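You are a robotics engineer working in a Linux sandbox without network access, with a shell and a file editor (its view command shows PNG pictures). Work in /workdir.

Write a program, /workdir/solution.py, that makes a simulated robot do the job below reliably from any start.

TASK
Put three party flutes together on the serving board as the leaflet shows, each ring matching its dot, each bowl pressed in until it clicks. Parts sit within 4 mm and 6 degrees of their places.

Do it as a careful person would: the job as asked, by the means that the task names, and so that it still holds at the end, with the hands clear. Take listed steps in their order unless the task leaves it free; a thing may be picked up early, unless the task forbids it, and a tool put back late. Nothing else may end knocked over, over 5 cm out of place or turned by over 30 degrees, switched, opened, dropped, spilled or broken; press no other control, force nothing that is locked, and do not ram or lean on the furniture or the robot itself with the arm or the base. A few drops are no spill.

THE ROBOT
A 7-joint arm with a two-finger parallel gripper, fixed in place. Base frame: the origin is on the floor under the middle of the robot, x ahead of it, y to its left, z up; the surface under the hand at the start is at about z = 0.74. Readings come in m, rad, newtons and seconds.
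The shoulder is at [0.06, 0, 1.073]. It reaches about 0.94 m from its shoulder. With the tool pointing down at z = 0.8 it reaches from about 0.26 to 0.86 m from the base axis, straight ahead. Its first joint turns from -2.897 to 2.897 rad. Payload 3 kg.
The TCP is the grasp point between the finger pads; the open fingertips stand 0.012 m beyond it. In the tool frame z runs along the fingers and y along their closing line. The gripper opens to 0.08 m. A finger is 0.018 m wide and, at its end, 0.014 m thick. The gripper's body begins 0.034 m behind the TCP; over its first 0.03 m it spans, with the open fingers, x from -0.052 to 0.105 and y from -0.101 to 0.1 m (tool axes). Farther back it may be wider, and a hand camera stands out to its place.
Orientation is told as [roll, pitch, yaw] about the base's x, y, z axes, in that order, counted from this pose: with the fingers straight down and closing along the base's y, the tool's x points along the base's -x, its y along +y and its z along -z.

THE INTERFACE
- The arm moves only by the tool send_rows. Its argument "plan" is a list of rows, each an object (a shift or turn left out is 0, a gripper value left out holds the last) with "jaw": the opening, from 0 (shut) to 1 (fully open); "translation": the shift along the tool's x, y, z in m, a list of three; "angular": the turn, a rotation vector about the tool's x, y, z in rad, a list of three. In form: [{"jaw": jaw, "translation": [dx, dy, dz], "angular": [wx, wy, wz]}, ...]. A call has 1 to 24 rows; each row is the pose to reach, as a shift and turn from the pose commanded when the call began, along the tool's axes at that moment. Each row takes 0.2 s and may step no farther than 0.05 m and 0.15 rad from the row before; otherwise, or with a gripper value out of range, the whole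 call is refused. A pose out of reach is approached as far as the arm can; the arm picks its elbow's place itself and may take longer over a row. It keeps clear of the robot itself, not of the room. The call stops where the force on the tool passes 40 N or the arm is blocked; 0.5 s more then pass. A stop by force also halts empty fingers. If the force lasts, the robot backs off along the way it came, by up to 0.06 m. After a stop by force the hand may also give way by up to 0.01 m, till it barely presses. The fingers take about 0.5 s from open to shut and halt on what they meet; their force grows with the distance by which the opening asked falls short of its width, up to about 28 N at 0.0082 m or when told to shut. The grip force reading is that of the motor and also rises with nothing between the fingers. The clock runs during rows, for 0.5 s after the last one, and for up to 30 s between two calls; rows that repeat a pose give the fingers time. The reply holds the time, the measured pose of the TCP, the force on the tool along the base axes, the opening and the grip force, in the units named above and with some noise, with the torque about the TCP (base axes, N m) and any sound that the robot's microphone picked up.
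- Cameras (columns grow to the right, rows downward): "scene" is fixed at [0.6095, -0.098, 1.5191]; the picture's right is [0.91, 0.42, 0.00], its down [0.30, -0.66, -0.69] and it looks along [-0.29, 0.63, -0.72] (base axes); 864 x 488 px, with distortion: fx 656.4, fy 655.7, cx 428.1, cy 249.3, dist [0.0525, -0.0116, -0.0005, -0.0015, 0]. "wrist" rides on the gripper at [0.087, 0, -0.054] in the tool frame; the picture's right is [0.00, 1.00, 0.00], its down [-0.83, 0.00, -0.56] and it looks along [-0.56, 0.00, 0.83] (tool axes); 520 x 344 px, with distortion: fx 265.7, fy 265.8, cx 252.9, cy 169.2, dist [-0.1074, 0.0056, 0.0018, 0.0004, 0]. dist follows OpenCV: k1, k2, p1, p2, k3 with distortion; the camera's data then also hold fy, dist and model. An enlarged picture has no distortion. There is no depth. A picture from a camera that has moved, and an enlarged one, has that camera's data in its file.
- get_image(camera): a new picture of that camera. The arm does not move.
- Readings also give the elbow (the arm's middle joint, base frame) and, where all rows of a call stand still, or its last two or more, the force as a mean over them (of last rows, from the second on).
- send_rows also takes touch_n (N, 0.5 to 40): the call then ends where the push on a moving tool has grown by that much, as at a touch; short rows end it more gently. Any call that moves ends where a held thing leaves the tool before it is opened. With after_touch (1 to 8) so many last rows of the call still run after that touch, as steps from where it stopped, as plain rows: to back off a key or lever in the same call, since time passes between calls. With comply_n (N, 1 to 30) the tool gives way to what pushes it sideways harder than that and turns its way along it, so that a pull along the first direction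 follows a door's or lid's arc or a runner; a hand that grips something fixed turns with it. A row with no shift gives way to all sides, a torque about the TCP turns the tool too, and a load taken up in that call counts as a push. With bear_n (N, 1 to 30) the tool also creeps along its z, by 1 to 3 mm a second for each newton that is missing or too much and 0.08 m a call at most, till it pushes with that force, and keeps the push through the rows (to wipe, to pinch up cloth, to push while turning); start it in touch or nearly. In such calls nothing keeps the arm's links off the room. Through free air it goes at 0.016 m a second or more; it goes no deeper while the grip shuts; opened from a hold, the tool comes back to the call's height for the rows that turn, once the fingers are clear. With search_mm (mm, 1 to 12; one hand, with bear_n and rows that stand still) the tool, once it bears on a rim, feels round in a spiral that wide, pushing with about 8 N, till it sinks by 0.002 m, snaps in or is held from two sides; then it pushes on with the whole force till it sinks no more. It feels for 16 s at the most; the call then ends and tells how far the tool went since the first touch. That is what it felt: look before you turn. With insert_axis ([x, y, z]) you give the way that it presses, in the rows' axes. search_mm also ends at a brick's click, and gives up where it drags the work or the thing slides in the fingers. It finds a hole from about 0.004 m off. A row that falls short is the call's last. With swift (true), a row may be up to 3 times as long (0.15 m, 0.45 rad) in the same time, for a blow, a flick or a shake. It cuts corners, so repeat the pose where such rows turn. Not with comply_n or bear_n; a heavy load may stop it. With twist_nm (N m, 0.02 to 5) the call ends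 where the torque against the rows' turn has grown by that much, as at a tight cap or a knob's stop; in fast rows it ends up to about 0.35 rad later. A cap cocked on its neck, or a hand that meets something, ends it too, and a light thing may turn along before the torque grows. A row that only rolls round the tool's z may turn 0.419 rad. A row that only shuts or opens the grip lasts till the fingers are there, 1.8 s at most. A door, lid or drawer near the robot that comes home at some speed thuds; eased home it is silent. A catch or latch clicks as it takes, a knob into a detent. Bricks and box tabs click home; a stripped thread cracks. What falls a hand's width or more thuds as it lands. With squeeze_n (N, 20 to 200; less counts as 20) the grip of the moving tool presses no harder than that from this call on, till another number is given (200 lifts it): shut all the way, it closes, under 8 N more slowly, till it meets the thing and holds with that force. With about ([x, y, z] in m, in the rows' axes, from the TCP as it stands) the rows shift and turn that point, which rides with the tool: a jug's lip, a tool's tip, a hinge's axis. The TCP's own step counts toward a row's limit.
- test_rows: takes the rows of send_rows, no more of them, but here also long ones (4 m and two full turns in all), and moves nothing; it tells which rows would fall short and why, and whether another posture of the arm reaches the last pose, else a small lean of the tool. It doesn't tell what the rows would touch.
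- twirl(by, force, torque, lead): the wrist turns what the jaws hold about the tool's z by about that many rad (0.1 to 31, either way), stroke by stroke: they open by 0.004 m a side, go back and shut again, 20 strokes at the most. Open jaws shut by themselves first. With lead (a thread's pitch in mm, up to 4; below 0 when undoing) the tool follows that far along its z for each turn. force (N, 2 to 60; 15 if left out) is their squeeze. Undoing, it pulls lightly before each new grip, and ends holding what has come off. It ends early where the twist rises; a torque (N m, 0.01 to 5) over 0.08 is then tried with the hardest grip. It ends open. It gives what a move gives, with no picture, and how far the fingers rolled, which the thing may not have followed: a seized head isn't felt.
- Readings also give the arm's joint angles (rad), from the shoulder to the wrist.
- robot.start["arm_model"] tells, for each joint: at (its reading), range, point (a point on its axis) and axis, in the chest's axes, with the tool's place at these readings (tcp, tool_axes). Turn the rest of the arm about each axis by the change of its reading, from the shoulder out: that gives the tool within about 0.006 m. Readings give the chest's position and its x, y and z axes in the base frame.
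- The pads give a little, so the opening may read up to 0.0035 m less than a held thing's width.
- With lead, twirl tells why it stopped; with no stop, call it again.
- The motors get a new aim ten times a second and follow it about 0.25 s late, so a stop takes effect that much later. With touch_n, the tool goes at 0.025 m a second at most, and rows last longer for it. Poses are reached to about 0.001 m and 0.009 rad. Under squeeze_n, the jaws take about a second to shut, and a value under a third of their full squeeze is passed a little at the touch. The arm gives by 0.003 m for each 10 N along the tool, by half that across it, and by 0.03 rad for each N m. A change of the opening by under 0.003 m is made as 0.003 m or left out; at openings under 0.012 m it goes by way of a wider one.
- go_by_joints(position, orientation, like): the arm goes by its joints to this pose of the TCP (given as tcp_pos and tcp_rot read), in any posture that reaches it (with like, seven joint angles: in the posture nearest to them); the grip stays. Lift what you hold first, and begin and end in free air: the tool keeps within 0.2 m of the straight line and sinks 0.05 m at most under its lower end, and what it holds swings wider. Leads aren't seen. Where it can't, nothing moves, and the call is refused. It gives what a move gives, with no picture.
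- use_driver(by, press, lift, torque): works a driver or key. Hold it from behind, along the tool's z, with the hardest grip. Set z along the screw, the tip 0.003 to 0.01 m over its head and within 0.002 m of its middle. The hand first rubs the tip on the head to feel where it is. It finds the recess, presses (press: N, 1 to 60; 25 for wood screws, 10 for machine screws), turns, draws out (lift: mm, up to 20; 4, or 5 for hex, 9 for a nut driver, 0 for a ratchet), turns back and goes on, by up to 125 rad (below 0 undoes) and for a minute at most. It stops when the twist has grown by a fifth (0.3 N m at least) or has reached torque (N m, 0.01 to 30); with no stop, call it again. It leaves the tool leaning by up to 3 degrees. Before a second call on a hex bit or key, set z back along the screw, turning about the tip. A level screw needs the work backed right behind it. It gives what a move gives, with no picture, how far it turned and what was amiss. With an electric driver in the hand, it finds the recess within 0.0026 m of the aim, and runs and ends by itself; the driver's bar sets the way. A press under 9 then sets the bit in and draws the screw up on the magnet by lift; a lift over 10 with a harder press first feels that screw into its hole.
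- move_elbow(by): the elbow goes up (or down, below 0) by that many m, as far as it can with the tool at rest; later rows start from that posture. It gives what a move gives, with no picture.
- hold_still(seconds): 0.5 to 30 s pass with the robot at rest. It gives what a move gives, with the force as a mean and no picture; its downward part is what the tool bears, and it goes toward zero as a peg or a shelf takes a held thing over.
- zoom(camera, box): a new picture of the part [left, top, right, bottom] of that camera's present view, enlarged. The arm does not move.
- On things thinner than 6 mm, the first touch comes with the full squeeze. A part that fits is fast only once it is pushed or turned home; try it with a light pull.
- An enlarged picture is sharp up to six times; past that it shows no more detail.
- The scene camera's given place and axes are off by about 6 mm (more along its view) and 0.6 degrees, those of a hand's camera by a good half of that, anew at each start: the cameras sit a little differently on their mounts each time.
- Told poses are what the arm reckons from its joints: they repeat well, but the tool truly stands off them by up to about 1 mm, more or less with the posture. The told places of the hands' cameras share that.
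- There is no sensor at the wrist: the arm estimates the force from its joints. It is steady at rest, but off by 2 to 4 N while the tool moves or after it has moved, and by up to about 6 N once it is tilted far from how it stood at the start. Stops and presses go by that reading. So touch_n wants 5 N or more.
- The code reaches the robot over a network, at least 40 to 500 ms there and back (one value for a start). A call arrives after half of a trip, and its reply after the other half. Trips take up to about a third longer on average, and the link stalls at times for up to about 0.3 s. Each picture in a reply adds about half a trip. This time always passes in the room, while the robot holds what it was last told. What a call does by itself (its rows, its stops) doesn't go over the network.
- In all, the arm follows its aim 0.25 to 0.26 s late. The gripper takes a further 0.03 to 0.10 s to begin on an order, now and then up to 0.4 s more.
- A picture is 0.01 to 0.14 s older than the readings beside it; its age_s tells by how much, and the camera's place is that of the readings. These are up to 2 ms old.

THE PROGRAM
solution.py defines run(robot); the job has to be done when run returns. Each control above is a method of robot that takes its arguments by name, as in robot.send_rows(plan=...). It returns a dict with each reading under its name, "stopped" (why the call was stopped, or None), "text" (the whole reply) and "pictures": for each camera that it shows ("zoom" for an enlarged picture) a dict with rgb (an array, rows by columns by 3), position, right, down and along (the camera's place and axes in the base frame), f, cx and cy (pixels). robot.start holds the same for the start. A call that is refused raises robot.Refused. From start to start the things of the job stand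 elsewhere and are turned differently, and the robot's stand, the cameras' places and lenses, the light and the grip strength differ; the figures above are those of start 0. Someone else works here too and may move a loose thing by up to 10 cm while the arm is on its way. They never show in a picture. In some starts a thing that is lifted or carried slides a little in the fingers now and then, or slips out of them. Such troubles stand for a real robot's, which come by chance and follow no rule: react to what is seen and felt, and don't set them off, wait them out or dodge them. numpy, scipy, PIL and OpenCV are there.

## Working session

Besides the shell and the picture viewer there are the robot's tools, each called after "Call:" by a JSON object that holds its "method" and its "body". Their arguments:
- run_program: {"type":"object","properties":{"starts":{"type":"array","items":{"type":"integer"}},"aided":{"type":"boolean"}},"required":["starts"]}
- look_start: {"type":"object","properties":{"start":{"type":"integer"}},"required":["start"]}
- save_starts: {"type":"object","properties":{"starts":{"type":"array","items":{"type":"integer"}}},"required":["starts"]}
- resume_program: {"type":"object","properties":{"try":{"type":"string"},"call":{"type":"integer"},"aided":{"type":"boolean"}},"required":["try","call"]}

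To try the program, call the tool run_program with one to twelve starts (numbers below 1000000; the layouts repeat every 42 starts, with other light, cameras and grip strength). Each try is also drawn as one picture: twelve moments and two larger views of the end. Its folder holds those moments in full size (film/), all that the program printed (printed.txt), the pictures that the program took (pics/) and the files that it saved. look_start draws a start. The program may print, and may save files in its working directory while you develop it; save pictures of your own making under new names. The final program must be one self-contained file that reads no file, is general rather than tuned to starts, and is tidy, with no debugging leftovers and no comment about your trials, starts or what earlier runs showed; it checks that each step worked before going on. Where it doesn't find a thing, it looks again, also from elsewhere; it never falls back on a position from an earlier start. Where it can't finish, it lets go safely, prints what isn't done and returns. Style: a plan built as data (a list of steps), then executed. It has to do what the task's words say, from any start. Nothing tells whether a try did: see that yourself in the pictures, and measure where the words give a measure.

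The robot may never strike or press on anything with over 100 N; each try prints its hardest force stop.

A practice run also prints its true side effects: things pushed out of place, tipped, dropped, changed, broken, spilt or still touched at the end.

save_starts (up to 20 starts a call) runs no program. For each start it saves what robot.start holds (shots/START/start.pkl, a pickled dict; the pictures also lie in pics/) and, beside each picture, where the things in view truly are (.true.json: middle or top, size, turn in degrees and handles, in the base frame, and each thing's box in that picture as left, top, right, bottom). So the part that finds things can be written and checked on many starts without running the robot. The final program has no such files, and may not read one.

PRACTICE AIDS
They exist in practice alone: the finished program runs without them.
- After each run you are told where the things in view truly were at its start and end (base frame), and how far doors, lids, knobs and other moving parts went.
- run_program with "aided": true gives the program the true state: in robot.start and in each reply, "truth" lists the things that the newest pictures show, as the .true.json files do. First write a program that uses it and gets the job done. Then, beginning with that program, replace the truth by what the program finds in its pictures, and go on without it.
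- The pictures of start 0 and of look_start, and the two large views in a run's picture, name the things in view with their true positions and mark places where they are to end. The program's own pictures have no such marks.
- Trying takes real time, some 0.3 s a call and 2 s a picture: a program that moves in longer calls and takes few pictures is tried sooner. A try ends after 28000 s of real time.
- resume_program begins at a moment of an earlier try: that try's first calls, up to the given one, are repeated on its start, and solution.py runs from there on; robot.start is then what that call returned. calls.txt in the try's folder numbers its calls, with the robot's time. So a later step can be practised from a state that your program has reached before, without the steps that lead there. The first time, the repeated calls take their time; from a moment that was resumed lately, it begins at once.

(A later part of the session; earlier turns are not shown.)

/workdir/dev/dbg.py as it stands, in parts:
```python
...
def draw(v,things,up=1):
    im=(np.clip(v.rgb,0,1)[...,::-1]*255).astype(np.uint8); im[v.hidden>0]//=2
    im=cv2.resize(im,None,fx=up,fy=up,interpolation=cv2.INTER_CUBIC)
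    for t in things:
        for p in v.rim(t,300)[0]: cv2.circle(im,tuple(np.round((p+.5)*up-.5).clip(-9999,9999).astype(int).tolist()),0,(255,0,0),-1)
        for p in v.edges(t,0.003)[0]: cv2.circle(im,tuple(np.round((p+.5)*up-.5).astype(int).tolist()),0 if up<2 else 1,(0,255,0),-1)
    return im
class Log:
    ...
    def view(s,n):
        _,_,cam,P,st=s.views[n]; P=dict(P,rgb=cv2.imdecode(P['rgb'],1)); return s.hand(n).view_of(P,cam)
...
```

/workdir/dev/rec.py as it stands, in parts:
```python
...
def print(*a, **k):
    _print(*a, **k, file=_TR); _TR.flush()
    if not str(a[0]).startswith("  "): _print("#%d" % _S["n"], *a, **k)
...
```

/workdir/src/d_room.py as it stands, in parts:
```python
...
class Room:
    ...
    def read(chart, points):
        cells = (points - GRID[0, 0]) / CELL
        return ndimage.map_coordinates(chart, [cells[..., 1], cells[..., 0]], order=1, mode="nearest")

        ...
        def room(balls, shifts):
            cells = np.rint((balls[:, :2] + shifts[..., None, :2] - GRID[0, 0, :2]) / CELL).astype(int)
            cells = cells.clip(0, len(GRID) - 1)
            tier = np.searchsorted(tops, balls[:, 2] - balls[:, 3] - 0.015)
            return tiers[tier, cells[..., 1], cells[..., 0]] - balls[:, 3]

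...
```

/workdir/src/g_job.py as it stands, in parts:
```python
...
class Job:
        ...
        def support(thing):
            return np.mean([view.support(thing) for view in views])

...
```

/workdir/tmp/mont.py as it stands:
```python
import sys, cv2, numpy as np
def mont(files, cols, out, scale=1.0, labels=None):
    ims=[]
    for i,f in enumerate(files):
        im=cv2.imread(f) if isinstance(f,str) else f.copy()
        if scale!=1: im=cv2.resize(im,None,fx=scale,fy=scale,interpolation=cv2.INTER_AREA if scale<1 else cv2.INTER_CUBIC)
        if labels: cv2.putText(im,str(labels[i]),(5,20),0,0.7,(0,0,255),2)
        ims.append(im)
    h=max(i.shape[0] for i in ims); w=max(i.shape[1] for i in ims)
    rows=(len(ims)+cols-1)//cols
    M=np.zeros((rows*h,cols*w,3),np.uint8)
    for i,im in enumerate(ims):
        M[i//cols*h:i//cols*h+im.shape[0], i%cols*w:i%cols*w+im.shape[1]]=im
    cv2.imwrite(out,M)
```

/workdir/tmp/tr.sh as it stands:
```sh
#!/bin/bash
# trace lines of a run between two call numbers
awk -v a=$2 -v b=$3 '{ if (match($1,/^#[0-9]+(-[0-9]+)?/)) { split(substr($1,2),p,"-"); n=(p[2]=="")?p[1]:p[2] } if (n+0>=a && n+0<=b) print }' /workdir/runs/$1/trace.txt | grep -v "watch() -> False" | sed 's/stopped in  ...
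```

Call:
{"method": "run_program", "body": {"starts": [3,30,33,27,7,9], "aided": true}}

```text
start 3: the program ran to its end; ended at 574 s after 369 calls; force stops 0; side effects: none; picture: runs/016_start3/film.png
truly, at the start (base frame, m): serving board middle [0.408, 0.021, 0.749], turned -174.0 degrees; flute foot middle [0.677, 0.251, 0.756], turned -171.0 degrees; red marker ring middle [0.463, 0.17, 0.745], turned 131.0 degrees; flute foot middle [0.426, 0.459, 0.756], turned -45.0 degrees; teal marker ring middle [0.71, 0.029, 0.745], turned 70.0 degrees; flute foot middle [0.503, 0.337, 0.756], turned -12.0 degrees; purple marker ring middle [0.636, -0.173, 0.745], turned 72.0 degrees; flute bowl middle [0.454, -0.112, 0.816], turned -114.0 degrees; flute bowl middle [0.465, -0.243, 0.816], turned -77.0 degrees; flute bowl middle [0.67, -0.045, 0.816], turned -87.0 degrees; e-shaped letter middle [0.59, -0.424, 0.794], turned -90.0 degrees; s-shaped letter middle [0.59, -0.5, 0.794], turned 90.0 degrees; r-shaped letter middle [0.59, -0.576, 0.795], turned -90.0 degrees
truly, at the end (base frame, m): serving board middle [0.409, 0.021, 0.749], turned -174.0 degrees; flute foot middle [0.323, 0.001, 0.768], turned 51.0 degrees; red marker ring middle [0.498, 0.021, 0.765], turned 102.0 degrees; flute foot middle [0.497, 0.022, 0.768], turned -112.0 degrees; teal marker ring middle [0.409, 0.01, 0.765], turned -144.0 degrees; flute foot middle [0.409, 0.01, 0.768], turned 166.0 degrees; purple marker ring middle [0.323, 0.0, 0.765], turned -18.0 degrees; flute bowl middle [0.323, 0.001, 0.848], turned -93.0 degrees; flute bowl middle [0.409, 0.01, 0.848], turned 59.0 degrees; flute bowl middle [0.497, 0.022, 0.848], turned 112.0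 degrees
#172 put the ring at the teal dot: the fingers missed the ring
#200 put the ring at the teal dot: a bowl had to be moved to get at the ring
#369 The three flutes are put together.
#369 END calls=369 clock=574 cpu=63

start 30: the program ran to its end; ended at 245 s after 124 calls; force stops 0; side effects: none; picture: runs/016_start30/film.png
truly, at the start (base frame, m): serving board middle [0.456, 0.055, 0.749], turned 115.0 degrees; flute foot middle [0.536, 0.348, 0.756], turned -120.0 degrees; red marker ring middle [0.654, -0.003, 0.745], turned -87.0 degrees; flute foot middle [0.687, 0.344, 0.756], turned 98.0 degrees; teal marker ring middle [0.546, -0.21, 0.745], turned -66.0 degrees; flute foot middle [0.701, 0.219, 0.756], turned 76.0 degrees; purple marker ring middle [0.713, -0.126, 0.745], turned 77.0 degrees; flute bowl middle [0.648, -0.061, 0.816], turned -84.0 degrees; flute bowl middle [0.569, -0.289, 0.816], turned -56.0 degrees; flute bowl middle [0.731, -0.066, 0.816], turned -94.0 degrees
truly, at the end (base frame, m): serving board middle [0.456, 0.055, 0.749], turned 115.0 degrees; flute foot middle [0.484, -0.029, 0.768], turned 166.0 degrees; red marker ring middle [0.408, 0.052, 0.763], turned 17.0 degrees; flute foot middle [0.409, 0.131, 0.768], turned 40.0 degrees; teal marker ring middle [0.546, -0.21, 0.745], turned -66.0 degrees; flute foot middle [0.447, 0.05, 0.768], turned 45.0 degrees; purple marker ring middle [0.713, -0.126, 0.745], turned 77.0 degrees; flute bowl middle [0.648, -0.061, 0.816], turned -84.0 degrees; flute bowl middle [0.569, -0.289, 0.816], turned -56.0 degrees; flute bowl middle [0.731, -0.066, 0.816], turned -94.0 degrees
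#115 put the ring at the red dot: there is no place to put the ring down
#115 put the ring at the red dot: there is no place to put the ring down
#115 put the ring at the red dot: there is no place to put the ring down
#115 put the ring at the red dot: there is no place to put the ring down
#115 put the ring at the red dot: there is no place to put the ring down
#115 put the ring at the red dot: there is no place to put the ring down
#115 put the ring at the red dot: there is no place to put the ring down
#115 put the ring at the red dot: there is no place to put the ring down
#115 put the ring at the teal dot: there is no place to put the ring down
#115 put the ring at the teal dot: there is no place to put the ring down
#115 put the ring at the teal dot: there is no place to put the ring down
#115 put the ring at the teal dot: there is no place to put the ring down
#115 put the ring at the teal dot: there is no place to put the ring down
#115 put the ring at the teal dot: there is no place to put the ring down
#115 put the ring at the teal dot: there is no place to put the ring down
#115 put the ring at the teal dot: there is no place to put the ring down
#115 put the ring at the purple dot: there is no place to put the ring down
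#115 put the ring at the purple dot: there is no place to put the ring down
#115 put the ring at the purple dot: there is no place to put the ring down
#115 put the ring at the purple dot: there is no place to put the ring down
#115 put the ring at the purple dot: there is no place to put the ring down
#115 put the ring at the purple dot: there is no place to put the ring down
#115 put the ring at the purple dot: there is no place to put the ring down
#115 put the ring at the purple dot: there is no place to put the ring down
#124 Not done: put the ring at the red dot; put the ring at the teal dot; put the ring at the purple dot; put the bowl at the red dot; press the bowl at the red dot till it clicks; put the bowl at the teal dot; press the bowl at the teal dot till it clicks; put the bowl at the purple dot; press the bowl at the purple dot till it clicks
#124 END calls=124 clock=245 cpu=89

start 33: the program ran to its end; ended at 3374 s after 1788 calls; force stops 16, the hardest at 66 N; side effects: none; picture: runs/016_start33/film.png
truly, at the start (base frame, m): serving board middle [0.602, 0.104, 0.749], turned 93.0 degrees; flute foot middle [0.72, 0.251, 0.756], turned 109.0 degrees; red marker ring middle [0.817, -0.161, 0.745], turned -125.0 degrees; flute foot middle [0.766, 0.37, 0.756], turned 29.0 degrees; teal marker ring middle [0.679, 0.325, 0.745], turned 148.0 degrees; flute foot middle [0.849, 0.175, 0.756], turned 15.0 degrees; purple marker ring middle [0.825, 0.012, 0.745], turned -28.0 degrees; flute bowl middle [0.604, -0.088, 0.816], turned -82.0 degrees; flute bowl middle [0.672, -0.167, 0.816], turned -105.0 degrees; flute bowl middle [0.797, -0.081, 0.816], turned -114.0 degrees
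truly, at the end (base frame, m): serving board middle [0.602, 0.104, 0.749], turned 93.0 degrees; flute foot middle [0.587, 0.192, 0.768], turned 101.0 degrees; red marker ring middle [0.597, 0.015, 0.765], turned 39.0 degrees; flute foot middle [0.591, 0.103, 0.768], turned 81.0 degrees; teal marker ring middle [0.591, 0.103, 0.765], turned 126.0 degrees; flute foot middle [0.597, 0.015, 0.768], turned -65.0 degrees; purple marker ring middle [0.586, 0.192, 0.765], turned 10.0 degrees; flute bowl middle [0.591, 0.103, 0.848], turned -166.0 degrees; flute bowl middle [0.587, 0.192, 0.848], turned -145.0 degrees; flute bowl middle [0.597, 0.015, 0.848], turned -112.0 degrees
#426 put the foot at the teal dot: no gold foot was found
#595 put the foot at the purple dot: no gold foot was found
#756 put the foot at the purple dot: no gold foot was found
#971 put the foot at the purple dot: no gold foot was found
#1102 put the foot at the purple dot: no gold foot was found
#1245 put the foot at the purple dot: no gold foot was found
#1384 put the foot at the purple dot: no gold foot was found
#1534 put the foot at the purple dot: no gold foot was found
#1697 put the foot at the purple dot: the arm was stopped on its way
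#1703 put the foot at the teal dot: the arm was stopped on its way
#1709 put the foot at the teal dot: the arm was stopped on its way
#1715 put the foot at the teal dot: the arm was stopped on its way
#1721 put the foot at the teal dot: the arm was stopped on its way
#1727 put the foot at the teal dot: the arm was stopped on its way
#1733 put the foot at the teal dot: the arm was stopped on its way
#1739 put the foot at the teal dot: the arm was stopped on its way
#1745 put the foot at the red dot: the arm was stopped on its way
#1751 put the foot at the red dot: the arm was stopped on its way
#1757 put the foot at the red dot: the arm was stopped on its way
#1763 put the foot at the red dot: the arm was stopped on its way
#1769 put the foot at the red dot: the arm was stopped on its way
#1775 put the foot at the red dot: the arm was stopped on its way
#1781 put the foot at the red dot: the arm was stopped on its way
#1787 put the foot at the red dot: the arm was stopped on its way
#1788 Not done: put the foot at the purple dot; put the foot at the teal dot; put the foot at the red dot; put the ring at the purple dot; put the ring at the teal dot; put the ring at the red dot; put the bowl at the purple dot; press the bowl at the purple dot till it clicks; put the bowl at the teal dot; press the bowl at the teal dot till it clicks; put the bowl at the red dot; press the bowl at the red dot till it clicks
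#1788 END calls=1788 clock=3374 cpu=283

start 27: the program ran to its end; ended at 427 s after 284 calls; force stops 0; side effects: none; picture: runs/016_start27/film.png
truly, at the start (base frame, m): serving board middle [0.381, 0.521, 0.749], turned -46.0 degrees; flute foot middle [0.269, 0.453, 0.756], turned 134.0 degrees; red marker ring middle [0.753, 0.326, 0.745], turned -45.0 degrees; flute foot middle [0.235, 0.806, 0.756], turned 45.0 degrees; teal marker ring middle [0.135, 0.518, 0.745], turned -117.0 degrees; flute foot middle [0.444, 0.622, 0.756], turned -10.0 degrees; purple marker ring middle [0.378, 0.663, 0.745], turned -52.0 degrees; flute bowl middle [0.367, 0.358, 0.816], turned -18.0 degrees; flute bowl middle [0.5, 0.319, 0.816], turned -48.0 degrees; flute bowl middle [0.564, 0.366, 0.816], turned -71.0 degrees
truly, at the end (base frame, m): serving board middle [0.381, 0.521, 0.749], turned -46.0 degrees; flute foot middle [0.328, 0.591, 0.768], turned 135.0 degrees; red marker ring middle [0.327, 0.591, 0.765], turned 38.0 degrees; flute foot middle [0.45, 0.465, 0.768], turned -91.0 degrees; teal marker ring middle [0.39, 0.528, 0.765], turned 176.0 degrees; flute foot middle [0.389, 0.528, 0.768], turned 36.0 degrees; purple marker ring middle [0.45, 0.465, 0.765], turned -109.0 degrees; flute bowl middle [0.328, 0.591, 0.848], turned 106.0 degrees; flute bowl middle [0.389, 0.528, 0.848], turned -142.0 degrees; flute bowl middle [0.45, 0.465, 0.848], turned -83.0 degrees; flute leaflet middle [0.672, 0.676, 0.873], turned -31.0 degrees
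#103 put the ring at the red dot: the ring is not as it was seen
#284 The three flutes are put together.
#284 END calls=284 clock=427 cpu=42

start 7: the program ran to its end; ended at 625 s after 363 calls; force stops 0; side effects: none; picture: runs/016_start7/film.png
truly, at the start (base frame, m): serving board middle [0.381, 0.433, 0.749], turned 92.0 degrees; flute foot middle [0.139, 0.601, 0.756], turned -36.0 degrees; red marker ring middle [0.545, 0.58, 0.745], turned 45.0 degrees; flute foot middle [0.248, 0.706, 0.756], turned 108.0 degrees; teal marker ring middle [0.666, 0.485, 0.745], turned -46.0 degrees; flute foot middle [0.418, 0.676, 0.756], turned 47.0 degrees; purple marker ring middle [0.343, 0.764, 0.745], turned -30.0 degrees; flute bowl middle [0.553, 0.314, 0.816], turned -32.0 degrees; flute bowl middle [0.723, 0.34, 0.816], turned -53.0 degrees; flute bowl middle [0.615, 0.516, 0.816], turned -50.0 degrees
truly, at the end (base frame, m): serving board middle [0.381, 0.433, 0.749], turned 92.0 degrees; flute foot middle [0.366, 0.52, 0.768], turned -68.0 degrees; red marker ring middle [0.375, 0.344, 0.765], turned 75.0 degrees; flute foot middle [0.372, 0.432, 0.768], turned 16.0 degrees; teal marker ring middle [0.372, 0.432, 0.765], turned 6.0 degrees; flute foot middle [0.375, 0.344, 0.768], turned 113.0 degrees; purple marker ring middle [0.365, 0.521, 0.765], turned 22.0 degrees; flute bowl middle [0.375, 0.344, 0.848], turned -88.0 degrees; flute bowl middle [0.372, 0.432, 0.848], turned 150.0 degrees; flute bowl middle [0.366, 0.52, 0.848], turned -123.0 degrees
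#85 put the foot at the red dot: the fingers missed the foot
#168 put the ring at the teal dot: a bowl had to be moved to get at the ring
#363 The three flutes are put together.
#363 END calls=363 clock=625 cpu=51

start 9: the program ran to its end; ended at 462 s after 303 calls; force stops 0; side effects: none; picture: runs/016_start9/film.png
truly, at the start (base frame, m): 
truly, at the end (base frame, m): serving board middle [0.299, 0.539, 0.749], turned -42.0 degrees; flute foot middle [0.24, 0.605, 0.768], turned 58.0 degrees; red marker ring middle [0.241, 0.606, 0.765], turned 150.0 degrees; flute foot middle [0.37, 0.487, 0.768], turned 9.0 degrees; teal marker ring middle [0.306, 0.547, 0.765], turned 174.0 degrees; flute foot middle [0.305, 0.547, 0.768], turned 162.0 degrees; purple marker ring middle [0.371, 0.487, 0.765], turned 84.0 degrees; flute bowl middle [0.305, 0.547, 0.848], turned -101.0 degrees; flute bowl middle [0.24, 0.605, 0.848], turned -123.0 degrees; flute bowl middle [0.37, 0.487, 0.848], turned -91.0 degrees; flute leaflet middle [0.503, 0.835, 0.873], turned -58.0 degrees
#35 put the foot at the red dot: the foot left the fingers
#92 put the foot at the purple dot: the foot is not as it was seen
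#134 put the ring at the red dot: the ring left the fingers
#303 The three flutes are put together.
#303 END calls=303 clock=461 cpu=48
```

```bash
cd /workdir && tmp/tr.sh 016_start33 230 430 | cut -c1-220 | head -120
```

```text
#230-230 t=393 cpu=0.4 sits(view, ('bowl', 'teal')) -> True 
#198-230 t=393 cpu=3.3 fit_part(bowl, teal) -> None 
#230-230 t=393 cpu=0.4 plan([48], 0.0800) -> Route(joints=False n=26 rise=6 z=[ 0.71  0.71 -0.  ]) 
#230-243 t=418 cpu=1.2 pick([1 bowl], [1 bowl]) -> True w=0.0434 q=[-0.01  1.12 -0.41  1.54  2.26  1.56  0.62]
#243-243 t=418 cpu=0.6 plan([48]) -> Route(joints=True n=8 rise=1 z=[ 0.13  0.99 -0.  ]) 
#255-256 t=436 cpu=0.5 check_grip() -> None bowl/pink@[-0.0571  0.      0.001 ]^[ 1.    -0.     0.002]
#243-260 t=442 cpu=1.3 carry([1 bowl], 0.0170) -> bowl/pink@[0.596  0.0163 0.9241]^[-0. -0. -1.] q=[-0.49  0.67  0.13  2.01  1.3   1.62 -2.68]
#261 stop=row 7: TOUCH heard=None F=[1.1, 1.8, 3.2]
#260-261 t=444 cpu=0.0 lower(bowl/pink@[0.596  0.0163 0.9241]^[-0. -0. -1.], 0.0010) -> 0.0006 [1.1 1.8 3.2]
#265 stop=None heard=snap F=[0.1, -0.9, 15.8]
#261-266 t=450 cpu=0.0 press(('bowl', 'red'), 0.0026) -> 15.8000 [2.7 0.4 1.7]
#269-269 t=452 cpu=0.4 sits(view, ('bowl', 'red')) -> True 
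#230-269 t=452 cpu=2.9 fit_part(bowl, red) -> None 
#269-269 t=452 cpu=0.2 plan([100]) -> Route(joints=False n=23 rise=6 z=[-0.32 -0.06 -0.95]) 
#274-274 t=464 cpu=0.2 sits(view, ('bowl', 'red')) -> None 
#274-274 t=464 cpu=0.3 sits(view, ('bowl', 'teal')) -> None 
#274-274 t=464 cpu=0.2 sits(view, ('bowl', 'purple')) -> None 
#274-274 t=464 cpu=0.0 sits(view, ('ring', 'red')) -> False 
#274-274 t=464 cpu=0.0 sits(view, ('ring', 'teal')) -> False 
#274-274 t=464 cpu=0.0 sits(view, ('ring', 'purple')) -> False 
#274-274 t=464 cpu=0.0 sits(view, ('foot', 'red')) -> False 
#274-274 t=464 cpu=0.0 sits(view, ('foot', 'teal')) -> False 
#274-274 t=464 cpu=0.3 sits(view, ('foot', 'purple')) -> None 
#269-274 t=464 cpu=1.7 inspect_board() -> None board [0.6175 0.1125 0.7581] -81.51 ('purple', 'teal', 'red')
#274-274 t=464 cpu=0.1 plan([100]) -> Route(joints=False n=4 rise=0 z=[-0.32 -0.06 -0.95]) 
#277-277 t=469 cpu=0.1 plan([100]) -> Route(joints=False n=18 rise=0 z=[-0.08 -0.01 -1.  ]) 
#280-280 t=477 cpu=0.1 plan([100]) -> Route(joints=False n=14 rise=0 z=[-0.02  0.07 -1.  ]) 
#277-283 t=483 cpu=1.0 examine(('foot', 'gold'), [ 0.7279 -0.3376  0.7601]) -> None 
#283-283 t=483 cpu=0.2 plan([100]) -> Route(joints=False n=15 rise=0 z=[-0.07 -0.03 -1.  ]) 
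#286-286 t=489 cpu=0.2 plan([100]) -> Route(joints=False n=15 rise=0 z=[-0.02  0.08 -1.  ]) 
#283-289 t=495 cpu=1.2 examine(('foot', 'gold'), [ 0.7575 -0.3758  0.7601]) -> None 
#289-289 t=495 cpu=0.2 plan([100]) -> Route(joints=False n=27 rise=0 z=[-0.03 -0.07 -1.  ]) 
#293-293 t=505 cpu=0.2 plan([100]) -> Route(joints=False n=14 rise=1 z=[-0.06  0.04 -1.  ]) 
#297-297 t=512 cpu=0.1 plan([100]) -> Route(joints=False n=8 rise=1 z=[-0.07 -0.02 -1.  ]) 
#289-301 t=517 cpu=0.6 examine(('ring', 'purple'), [0.6314 0.1918 0.7601]) -> None 
#301-301 t=517 cpu=0.2 plan([100]) -> Route(joints=False n=14 rise=1 z=[-0.23 -0.22 -0.95]) 
#305-305 t=524 cpu=0.1 plan([100]) -> Route(joints=False n=7 rise=0 z=[-0.31 -0.09 -0.95]) 
#308-308 t=528 cpu=0.2 plan([100]) -> Route(joints=False n=15 rise=0 z=[-0.03  0.12 -0.99]) 
#311-311 t=535 cpu=0.2 plan([100]) -> Route(joints=False n=12 rise=1 z=[-0.06 -0.05 -1.  ]) 
#315-315 t=541 cpu=0.1 plan([100]) -> Route(joints=False n=8 rise=0 z=[ 0.07  0.1  -0.99]) 
#308-318 t=545 cpu=0.6 examine(('ring', 'red'), [0.5413 0.717  0.7601]) -> None 
#318-318 t=545 cpu=0.2 plan([100]) -> Route(joints=False n=26 rise=1 z=[-0.31  0.07 -0.95]) 
#323-323 t=557 cpu=0.1 plan([100]) -> Route(joints=False n=13 rise=0 z=[-0.05 -0.06 -1.  ]) 
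#326-326 t=564 cpu=0.2 plan([100]) -> Route(joints=False n=14 rise=1 z=[-0.05  0.06 -1.  ]) 
#330-330 t=571 cpu=0.1 plan([100]) -> Route(joints=False n=8 rise=1 z=[-0.08 -0.   -1.  ]) 
#323-334 t=576 cpu=0.5 examine(('ring', 'red'), [0.6391 0.0173 0.7601]) -> None 
#334-334 t=576 cpu=0.2 plan([100]) -> Route(joints=False n=12 rise=1 z=[-0.22  0.24 -0.95]) 
#338-338 t=582 cpu=0.2 plan([100]) -> Route(joints=False n=16 rise=0 z=[-0.04 -0.07 -1.  ]) 
#341-341 t=590 cpu=0.2 plan([100]) -> Route(joints=False n=14 rise=1 z=[-0.06  0.05 -1.  ]) 
#345-345 t=597 cpu=0.1 plan([100]) -> Route(joints=False n=8 rise=1 z=[-0.08 -0.01 -1.  ]) 
#338-349 t=602 cpu=0.6 examine(('ring', 'teal'), [0.6374 0.1065 0.7601]) -> None 
#349-349 t=602 cpu=0.2 plan([100]) -> Route(joints=False n=11 rise=1 z=[-0.23 -0.22 -0.95]) 
#353-353 t=608 cpu=0.2 plan([100]) -> Route(joints=False n=12 rise=0 z=[-0.07 -0.03 -1.  ]) 
#356-356 t=614 cpu=0.2 plan([100]) -> Route(joints=False n=17 rise=0 z=[-0.01  0.08 -1.  ]) 
#353-359 t=620 cpu=1.5 examine(('foot', 'gold'), [ 0.7507 -0.4252  0.7601]) -> None 
#359-359 t=620 cpu=0.3 plan([100]) -> Route(joints=False n=34 rise=0 z=[ 0.01  0.12 -0.99]) 
#363-363 t=632 cpu=0.2 plan([100]) -> Route(joints=False n=10 rise=1 z=[ 0.09  0.08 -0.99]) 
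#367-367 t=640 cpu=0.1 plan([100]) -> Route(joints=False n=5 rise=0 z=[ 0.08  0.09 -0.99]) 
#359-370 t=645 cpu=0.7 examine(('ring', 'red'), [0.588  0.7168 0.7601]) -> None 
#370-370 t=645 cpu=0.2 plan([100]) -> Route(joints=False n=18 rise=1 z=[-0.03 -0.07 -1.  ]) 
#374-374 t=652 cpu=0.2 plan([100]) -> Route(joints=False n=14 rise=1 z=[-0.06  0.04 -1.  ]) 
#378-378 t=659 cpu=0.2 plan([100]) -> Route(joints=False n=8 rise=1 z=[-0.07 -0.02 -1.  ]) 
#370-382 t=665 cpu=0.8 examine(('ring', 'red'), [0.5801 0.1704 0.7601]) -> None 
#382-382 t=665 cpu=0.2 plan([100]) -> Route(joints=False n=14 rise=0 z=[-0.06 -0.32 -0.95]) 
#385-385 t=670 cpu=0.2 plan([100]) -> Route(joints=False n=15 rise=0 z=[-0.1   0.3  -0.95]) 
#388-388 t=677 cpu=0.3 plan([100]) -> Route(joints=False n=21 rise=2 z=[ 0.11  0.05 -0.99]) 
#392-392 t=687 cpu=0.2 plan([100]) -> Route(joints=False n=17 rise=0 z=[ 0.03  0.12 -0.99]) 
#385-395 t=693 cpu=0.8 examine(('ring', 'red'), [0.4992 0.7733 0.7601]) -> None 
#395-395 t=693 cpu=0.2 plan([100]) -> Route(joints=False n=20 rise=1 z=[-0.31  0.07 -0.95]) 
#399-399 t=701 cpu=0.2 plan([100]) -> Route(joints=False n=18 rise=0 z=[-0.04 -0.07 -1.  ]) 
#402-402 t=708 cpu=0.2 plan([100]) -> Route(joints=False n=14 rise=1 z=[-0.06  0.05 -1.  ]) 
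#406-406 t=715 cpu=0.1 plan([100]) -> Route(joints=False n=10 rise=1 z=[-0.08 -0.01 -1.  ]) 
#399-410 t=721 cpu=0.7 examine(('ring', 'red'), [0.6111 0.1149 0.7601]) -> None 
#410-410 t=721 cpu=0.2 plan([100]) -> Route(joints=False n=18 rise=1 z=[-0.11 -0.3  -0.95]) 
#414-414 t=728 cpu=0.2 plan([100]) -> Route(joints=False n=17 rise=0 z=[-0.31 -0.09 -0.95]) 
#417-417 t=735 cpu=0.2 plan([100]) -> Route(joints=False n=17 rise=0 z=[-0.25  0.2  -0.95]) 
#420-420 t=742 cpu=0.2 plan([100]) -> Route(joints=False n=9 rise=0 z=[-0.08 -0.01 -1.  ]) 
#423-423 t=746 cpu=0.2 plan([100]) -> Route(joints=False n=17 rise=0 z=[ 0.03 -0.12 -0.99]) 
#420-426 t=753 cpu=1.4 examine(('foot', 'gold'), [ 0.8017 -0.3933  0.7601]) -> None 
#274-426 t=753 cpu=18.3 search([('foot', 'gold'), ('ring', 'red'), ('ring', 'teal'), ('ring', 'purple')]) -> None 

#274-426 t=753 fit_part(foot, teal) RAISED
put the foot at the teal dot: no gold foot was found
#426-426 t=753 cpu=0.2 plan([100]) -> Route(joints=False n=19 rise=0 z=[-0.32 -0.06 -0.95]) 
#429-429 t=760 cpu=0.4 sits(view, ('bowl', 'red')) -> None 
#429-429 t=760 cpu=0.0 sits(view, ('bowl', 'teal')) -> False 
#429-429 t=760 cpu=0.3 sits(view, ('bowl', 'purple')) -> None 
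#429-429 t=760 cpu=0.0 sits(view, ('ring', 'red')) -> None 
#429-429 t=760 cpu=0.0 sits(view, ('ring', 'teal')) -> False 
#429-429 t=760 cpu=0.0 sits(view, ('ring', 'purple')) -> None 
#429-429 t=760 cpu=0.0 sits(view, ('foot', 'red')) -> False 
#429-429 t=760 cpu=0.0 sits(view, ('foot', 'teal')) -> False 
#429-429 t=760 cpu=0.0 sits(view, ('foot', 'purple')) -> False 
#426-429 t=760 cpu=1.4 inspect_board() -> None board [0.6232 0.1066 0.7581] -86.57 ('purple', 'teal', 'red')
#429-429 t=760 cpu=0.1 plan([100]) -> Route(joints=False n=2 rise=0 z=[-0.32 -0.06 -0.95]) 
```

```bash
cd /workdir && tmp/tr.sh 016_start30 95 124 | uniq | cut -c1-220 | head -40
```

```text
#97-97 t=148 cpu=0.4 sits(view, ('foot', 'purple')) -> True 
#72-97 t=148 cpu=4.1 fit_part(foot, purple) -> None 
#97-97 t=148 cpu=0.6 plan([168], 0.0500) -> Route(joints=False n=37 rise=5 z=[ 0.   -0.43 -0.9 ]) 
#97-109 t=173 cpu=1.6 pick([1 ring], [7 ring]) -> True w=0.0299 q=[ 0.7   0.84 -0.63  1.97  0.04  0.54  1.77]
#109-109 t=173 cpu=0.5 plan([48]) -> Route(joints=False n=45 rise=2 z=[-0.31  0.31 -0.9 ]) 
#114-115 t=187 cpu=0.6 check_grip() -> None ring/red@[ 0.0003 -0.      0.0025]^[-0.431  0.    -0.902]
#115-115 t=187 cpu=0.1 plan([48]) -> None 
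#109-115 t=187 cpu=1.4 carry([1 ring], 0.0290) -> None q=[-0.47  0.33  0.31  2.39  0.22  0.82 -2.68]
#115-115 t=187 cpu=2.3 plan([1120]) -> None 
#115-115 t=187 cpu=2.3 carry([68 ring], 0.0060) -> None q=[-0.47  0.33  0.31  2.39  0.22  0.82 -2.68]
#115-115 t=187 put_aside() RAISED
#97-115 t=187 fit_part(ring, red) RAISED
put the ring at the red dot: there is no place to put the ring down
#115-115 t=187 cpu=0.1 plan([48]) -> None 
#115-115 t=187 cpu=0.1 carry([1 ring], 0.0290) -> None q=[-0.47  0.33  0.31  2.39  0.22  0.82 -2.68]
#115-115 t=187 cpu=2.3 plan([1120]) -> None 
#115-115 t=187 cpu=2.3 carry([68 ring], 0.0060) -> None q=[-0.47  0.33  0.31  2.39  0.22  0.82 -2.68]
#115-115 t=187 put_aside() RAISED
#115-115 t=187 fit_part(ring, red) RAISED
put the ring at the red dot: there is no place to put the ring down
#115-115 t=187 cpu=0.1 plan([48]) -> None 
#115-115 t=187 cpu=0.1 carry([1 ring], 0.0290) -> None q=[-0.47  0.33  0.31  2.39  0.22  0.82 -2.68]
#115-115 t=187 cpu=2.3 plan([1120]) -> None 
#115-115 t=187 cpu=2.4 carry([68 ring], 0.0060) -> None q=[-0.47  0.33  0.31  2.39  0.22  0.82 -2.68]
#115-115 t=187 put_aside() RAISED
#115-115 t=187 fit_part(ring, red) RAISED
put the ring at the red dot: there is no place to put the ring down
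#115-115 t=187 cpu=0.1 plan([48]) -> None 
#115-115 t=187 cpu=0.1 carry([1 ring], 0.0290) -> None q=[-0.47  0.33  0.31  2.39  0.22  0.82 -2.68]
#115-115 t=187 cpu=2.3 plan([1120]) -> None 
#115-115 t=187 cpu=2.4 carry([68 ring], 0.0060) -> None q=[-0.47  0.33  0.31  2.39  0.22  0.82 -2.68]
#115-115 t=187 put_aside() RAISED
#115-115 t=187 fit_part(ring, red) RAISED
put the ring at the red dot: there is no place to put the ring down
#115-115 t=187 cpu=0.1 plan([48]) -> None 
#115-115 t=187 cpu=0.1 carry([1 ring], 0.0290) -> None q=[-0.47  0.33  0.31  2.39  0.22  0.82 -2.68]
#115-115 t=187 cpu=2.3 plan([1120]) -> None 
#115-115 t=187 cpu=2.4 carry([68 ring], 0.0060) -> None q=[-0.47  0.33  0.31  2.39  0.22  0.82 -2.68]
#115-115 t=187 put_aside() RAISED
#115-115 t=187 fit_part(ring, red) RAISED
```

```bash
cd /workdir && cat dev/dbg.py dev/data.py; tmp/tr.sh 016_start33 1670 1712 | cut -c1-250
```

```text
import sys,pickle,json,glob,time,os
sys.path.insert(0,'/workdir/tmp')
from mont import mont
exec(compile(''.join(open(f).read() for f in sorted(glob.glob('/workdir/src/*.py'))),'sol','exec'))
np.set_printoptions(precision=4,suppress=True,linewidth=200)
def pose_of(r): return Pose(np.array(r['tcp_pos']),Rotation.from_euler('xyz',r['tcp_rot']).as_matrix()@FINGERS_DOWN)
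def mkview(P,mount,pose,w):
    v=View(P,mount); v.hide([pose.out(list(itertools.product(*b))) for b in hand_boxes(w)],[]); return v
def draw(v,things,up=1):
    im=(np.clip(v.rgb,0,1)[...,::-1]*255).astype(np.uint8); im[v.hidden>0]//=2
    im=cv2.resize(im,None,fx=up,fy=up,interpolation=cv2.INTER_CUBIC)
    for t in things:
        for p in v.rim(t,300)[0]: cv2.circle(im,tuple(np.round((p+.5)*up-.5).clip(-9999,9999).astype(int).tolist()),0,(255,0,0),-1)
        for p in v.edges(t,0.003)[0]: cv2.circle(im,tuple(np.round((p+.5)*up-.5).astype(int).tolist()),0 if up<2 else 1,(0,255,0),-1)
    return im
class Log:
    def __init__(s,run):
        s.dir=sorted(glob.glob(f'/workdir/runs/{run}'))[-1]; s.L=pickle.load(open(s.dir+'/log.pkl','rb'))
        class R: start=s.L[0][1]
        s.R=R; s.views={e[1]:e for e in s.L if e[0]=='view'}; s.calls={e[1]:e for e in s.L if e[0]=='call'}
    def hand(s,n):
        _,_,cam,P,st=s.views[n]; h=Hand(s.R); h.pose=h.aim=Pose(*st['pose']); h.joints=st['joints']; h.opening=st['opening']; h.mounts=st['mounts']
        if st['room'] and st['room']['held']: h.held=Thing(*st['room']['held'])
        return h
    def view(s,n):
        _,_,cam,P,st=s.views[n]; P=dict(P,rgb=cv2.imdecode(P['rgb'],1)); return s.hand(n).view_of(P,cam)
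    def room(s,n):
        st=s.views[n][4]['room']; r=Room(s.view(min(k for k in s.views if s.views[k][2]=='scene')))
        r.loose=[Thing(*t) for t in st['loose']]; r.seated=st['seated']; r.table=st['table']; r.centre=st['centre']
        r.board=st['board'] and Board(Pose(*st['board'][:2]),st['board'][2]); r.bare=np.unpackbits(st['bare'])[:r.bare.size].reshape(r.bare.shape)>0
        r.measure_room(); return r
    def truth(s,n): return s.views[n][4]['truth']
def mapim(room):
    im=np.zeros((*room.bare.shape,3),np.uint8); im[room.to_clutter>0]=(90,60,60); im[room.bare]=150
    for x in room.loose: cv2.circle(im,tuple(((x.base[:2]+1.3)/CELL).round().astype(int).tolist()),2,{'foot':(0,200,255),'ring':(255,0,0),'bowl':(0,0,255)}[x.kind],-1)
    if room.board: paint(im,hull((room.board.corners()[:,:2]+1.3)/CELL),(255,255,255))
    return cv2.resize(im[::-1][:220,70:],None,fx=2,fy=2,interpolation=cv2.INTER_NEAREST)
# cases with truth from aided runs
exec(open('/workdir/dev/dbg.py').read())
NAME={'bowl':'flute bowl','foot':'flute foot','ring':'marker ring'}
def true_near(L,n,kind,place,lim=0.1):
    for m in (n,n+1,n-1,n+2):
        if m not in L.calls: continue
        c=[x for x in (L.calls[m][4].get('truth') or []) if NAME[kind] in x['name']]
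        if c:
            x=min(c,key=lambda x:np.linalg.norm(np.array(x['centre'])-place))
            if np.linalg.norm(np.array(x['centre'])-place)<lim: return np.array(x['centre']),x['tilt']
def picks(L):
    """(pre-grasp view, post-grasp view)"""
    ks=[k for k in sorted(L.views) if k in L.calls]; out=[]
    for a,b in zip(ks,ks[1:]):
        sa,sb=L.views[a][4]['room'],L.views[b][4]['room']
        if sa and not sa['held'] and sb['held'] and L.views[a][2]=='wrist': out.append((a,b))
    return out
def inhand(L):
    return [k for k in sorted(L.views) if k in L.calls and L.views[k][2]=='wrist' and L.views[k][4]['room']['held'] and L.calls[k][2]=='get_image']
RUNS15=['015_start%d'%s for s in (33,27,19,30,3,11)]
def circ(t,h,r,n=90):
    a=square_to(t.axis); an=full_circle(n)
    return t.at(h)+r*(np.outer(np.cos(an),a)+np.outer(np.sin(an),np.cross(t.axis,a)))
def bgr(v,g=1.0): return (np.clip(v.rgb*g,0,1)[...,::-1]*255).astype(np.uint8).copy()
#1672-1672 t=3186 cpu=0.3 plan([100]) -> Route(joints=False n=18 rise=0 z=[-0.02  0.07 -1.  ]) 
#1669-1675 t=3192 cpu=1.8 examine(('foot', 'gold'), [ 0.7165 -0.3215  0.7601]) -> None 
#1675-1675 t=3192 cpu=0.2 plan([100]) -> Route(joints=False n=13 rise=1 z=[-0.25  0.2  -0.95]) 
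#1679-1679 t=3200 cpu=0.2 plan([100]) -> Route(joints=False n=7 rise=0 z=[ 0.12 -0.   -0.99]) 
#1682-1682 t=3205 cpu=0.2 plan([100]) -> Route(joints=False n=16 rise=0 z=[ 0.01 -0.12 -0.99]) 
#1679-1685 t=3211 cpu=1.8 examine(('foot', 'gold'), [ 0.7656 -0.5415  0.7601]) -> foot/gold@[ 0.7372 -0.5224  0.8157]^[ 0.644 -0.331 -0.69 ] 
#1685-1685 t=3211 cpu=0.3 plan([100]) -> Route(joints=False n=14 rise=0 z=[-0.08 -0.01 -1.  ]) 
#1688-1688 t=3218 cpu=0.3 plan([100]) -> Route(joints=False n=17 rise=0 z=[ 0.03 -0.12 -0.99]) 
#1685-1691 t=3224 cpu=1.8 examine(('foot', 'gold'), [ 0.8063 -0.3895  0.7601]) -> None 
#1537-1691 t=3224 cpu=25.6 search([('foot', 'gold'), ('ring', 'red'), ('ring', 'teal'), ('ring', 'purple')]) -> None 
bowl/pink@[0.5868 0.1934 0.9259]^[-0.01  -0.019 -1.   ]
bowl/pink@[0.5916 0.105  0.926 ]^[-0.009  0.008 -1.   ]
bowl/pink@[0.5881 0.0248 0.7443]^[ 0.099 -0.537  0.838]
foot/gold@[ 0.7372 -0.5224  0.8157]^[ 0.644 -0.331 -0.69 ]
#1691-1691 t=3224 cpu=0.2 plan([168], 0.0400) -> None 
#1691-1691 t=3224 cpu=0.3 pick([1 foot], [7 foot]) -> False w=0.0799 q=[-0.11  0.76 -0.31  1.23  0.12  1.12  0.97]
#1691-1691 t=3224 cpu=0.8 plan([264], 0.0800) -> Route(joints=False n=34 rise=0 z=[-0.27 -0.29 -0.92]) 
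#1696 stop=row 6: the force on the tool passed its limit at 62 N (the readings are from after the stop); the commanded pose is now the measured one heard=None F=[-0.8, 0.8, 5.5]
#1691-1697 t=3241 pick([1 bowl], [10 bowl]) RAISED
#1537-1697 t=3241 fit_part(foot, purple) RAISED
put the foot at the purple dot: the arm was stopped on its way
#1697-1697 t=3241 cpu=0.2 plan([168], 0.0400) -> None 
#1697-1697 t=3241 cpu=0.2 pick([1 foot], [7 foot]) -> False w=0.0799 q=[-0.03  0.42  0.13  1.95 -0.34  1.1  -1.14]
#1697-1697 t=3241 cpu=0.6 plan([264], 0.0800) -> Route(joints=False n=1 rise=3 z=[-0.27 -0.29 -0.92]) 
#1702 stop=row 6: the force on the tool passed its limit at 66 N (the readings are from after the stop); the commanded pose is now the measured one heard=None F=[0.5, 1.8, 5.0]
#1697-1703 t=3250 pick([1 bowl], [10 bowl]) RAISED
#1697-1703 t=3250 fit_part(foot, teal) RAISED
put the foot at the teal dot: the arm was stopped on its way
#1703-1703 t=3250 cpu=0.2 plan([168], 0.0400) -> None 
#1703-1703 t=3250 cpu=0.3 pick([1 foot], [7 foot]) -> False w=0.0799 q=[-0.03  0.41  0.12  1.95 -0.35  1.1  -1.14]
#1703-1703 t=3250 cpu=0.6 plan([264], 0.0800) -> Route(joints=False n=1 rise=3 z=[-0.27 -0.29 -0.92]) 
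#1708 stop=row 6: the force on the tool passed its limit at 50 N (the readings are from after the stop); the commanded pose is now the measured one heard=None F=[-1.5, 1.2, 6.2]
#1703-1709 t=3259 pick([1 bowl], [10 bowl]) RAISED
#1703-1709 t=3259 fit_part(foot, teal) RAISED
put the foot at the teal dot: the arm was stopped on its way
#1709-1709 t=3259 cpu=0.2 plan([168], 0.0400) -> None 
#1709-1709 t=3259 cpu=0.2 pick([1 foot], [7 foot]) -> False w=0.0799 q=[-0.03  0.41  0.12  1.95 -0.35  1.11 -1.13]
#1709-1709 t=3259 cpu=0.6 plan([264], 0.0800) -> Route(joints=False n=1 rise=3 z=[-0.27 -0.29 -0.92]) 
```

```bash
cd /workdir && cat > tmp/t13.py <<'E'
exec(open('dev/data.py').read())
ims=[]
for run in ('016_start33','016_start3','016_start27','016_start7','016_start9'):
    L=Log(run)
    n=274 if run=='016_start33' else max(k for k in L.views if L.views[k][2]=='wrist')
    v=L.view(n); r=L.room(n)
    print(run,n,[round(v.support(d),2) for d in r.board.dots])
    ims.append(draw(v,r.board.dots,1))
cv2.imwrite('tmp/a.png',mont(ims,3))
E
python3 tmp/t13.py; cat tmp/mont.py; for s in 3 27 7 9; do grep -B10 "inspect_board" runs/016_start$s/trace.txt | tail -10 | cut -c1-100; done
```

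```text
016_start33 274 [np.float64(0.44), np.float64(0.0), np.float64(1.0)]
016_start3 369 [np.float64(1.0), np.float64(1.0), np.float64(1.0)]
016_start27 284 [np.float64(1.0), np.float64(1.0), np.float64(1.0)]
016_start7 363 [np.float64(1.0), np.float64(1.0), np.float64(1.0)]
016_start9 303 [np.float64(1.0), np.float64(1.0), np.float64(1.0)]
import sys, cv2, numpy as np
def mont(files, cols, out, scale=1.0, labels=None):
    ims=[]
    for i,f in enumerate(files):
        im=cv2.imread(f) if isinstance(f,str) else f.copy()
        if scale!=1: im=cv2.resize(im,None,fx=scale,fy=scale,interpolation=cv2.INTER_AREA if scale<1 else cv2.INTER_CUBIC)
        if labels: cv2.putText(im,str(labels[i]),(5,20),0,0.7,(0,0,255),2)
        ims.append(im)
    h=max(i.shape[0] for i in ims); w=max(i.shape[1] for i in ims)
    rows=(len(ims)+cols-1)//cols
    M=np.zeros((rows*h,cols*w,3),np.uint8)
    for i,im in enumerate(ims):
        M[i//cols*h:i//cols*h+im.shape[0], i%cols*w:i%cols*w+im.shape[1]]=im
    cv2.imwrite(out,M)
   #369-369 t=574 cpu=0.5 sits(view, ('bowl', 'red')) -> True 
   #369-369 t=574 cpu=0.5 sits(view, ('bowl', 'teal')) -> True 
   #369-369 t=574 cpu=0.4 sits(view, ('bowl', 'purple')) -> True 
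   #369-369 t=574 cpu=0.0 sits(view, ('ring', 'red')) -> None 
   #369-369 t=574 cpu=0.0 sits(view, ('ring', 'teal')) -> True 
   #369-369 t=574 cpu=0.0 sits(view, ('ring', 'purple')) -> None 
   #369-369 t=574 cpu=0.0 sits(view, ('foot', 'red')) -> None 
   #369-369 t=574 cpu=0.4 sits(view, ('foot', 'teal')) -> None 
   #369-369 t=574 cpu=0.0 sits(view, ('foot', 'purple')) -> None 
   #364-369 t=574 cpu=2.3 inspect_board() -> None board [0.4089 0.0208 0.7581] -172.97 ('red', 'teal
   #284-284 t=427 cpu=0.3 sits(view, ('bowl', 'red')) -> True 
   #284-284 t=427 cpu=0.4 sits(view, ('bowl', 'teal')) -> True 
   #284-284 t=427 cpu=0.3 sits(view, ('bowl', 'purple')) -> True 
   #284-284 t=427 cpu=0.0 sits(view, ('ring', 'red')) -> True 
   #284-284 t=427 cpu=0.0 sits(view, ('ring', 'teal')) -> True 
   #284-284 t=427 cpu=0.0 sits(view, ('ring', 'purple')) -> True 
   #284-284 t=427 cpu=0.3 sits(view, ('foot', 'red')) -> True 
   #284-284 t=427 cpu=0.3 sits(view, ('foot', 'teal')) -> True 
   #284-284 t=427 cpu=0.3 sits(view, ('foot', 'purple')) -> True 
   #279-284 t=427 cpu=2.4 inspect_board() -> None board [0.3815 0.5207 0.7582] -45.97 ('red', 'teal'
   #363-363 t=625 cpu=0.5 sits(view, ('bowl', 'red')) -> True 
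   #363-363 t=625 cpu=0.5 sits(view, ('bowl', 'teal')) -> True 
   #363-363 t=625 cpu=0.5 sits(view, ('bowl', 'purple')) -> True 
   #363-363 t=625 cpu=0.0 sits(view, ('ring', 'red')) -> None 
   #363-363 t=625 cpu=0.0 sits(view, ('ring', 'teal')) -> True 
   #363-363 t=625 cpu=0.0 sits(view, ('ring', 'purple')) -> None 
   #363-363 t=625 cpu=0.0 sits(view, ('foot', 'red')) -> None 
   #363-363 t=625 cpu=0.4 sits(view, ('foot', 'teal')) -> True 
   #363-363 t=625 cpu=0.0 sits(view, ('foot', 'purple')) -> None 
   #355-363 t=625 cpu=2.6 inspect_board() -> None board [0.3807 0.4332 0.7581] 92.88 ('red', 'teal',
   #303-303 t=461 cpu=0.3 sits(view, ('bowl', 'red')) -> True 
   #303-303 t=461 cpu=0.4 sits(view, ('bowl', 'teal')) -> True 
   #303-303 t=461 cpu=0.4 sits(view, ('bowl', 'purple')) -> True 
   #303-303 t=461 cpu=0.0 sits(view, ('ring', 'red')) -> True 
   #303-303 t=461 cpu=0.0 sits(view, ('ring', 'teal')) -> True 
   #303-303 t=461 cpu=0.0 sits(view, ('ring', 'purple')) -> True 
   #303-303 t=461 cpu=0.3 sits(view, ('foot', 'red')) -> True 
   #303-303 t=461 cpu=0.3 sits(view, ('foot', 'teal')) -> True 
   #303-303 t=461 cpu=0.3 sits(view, ('foot', 'purple')) -> True 
   #298-303 t=461 cpu=2.5 inspect_board() -> None board [0.298  0.5401 0.7578] -42.25 ('red', 'teal'Traceback (most recent call last):
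  File "/workdir/tmp/t13.py", line 9, in <module>
    cv2.imwrite('tmp/a.png',mont(ims,3))
                            ~~~~^^^^^^^
TypeError: mont() missing 1 required positional argument: 'out'
```

View /workdir/tmp/a.png

```text
The path /workdir/tmp/a.png does not exist. Please provide a valid path.
```

```bash
cd /workdir && sed -i "s#cv2.imwrite('tmp/a.png',mont(ims,3))#mont(ims,3,'tmp/a.png')#" tmp/t13.py && python3 tmp/t13.py >/dev/null
```

```text
(no output)
```

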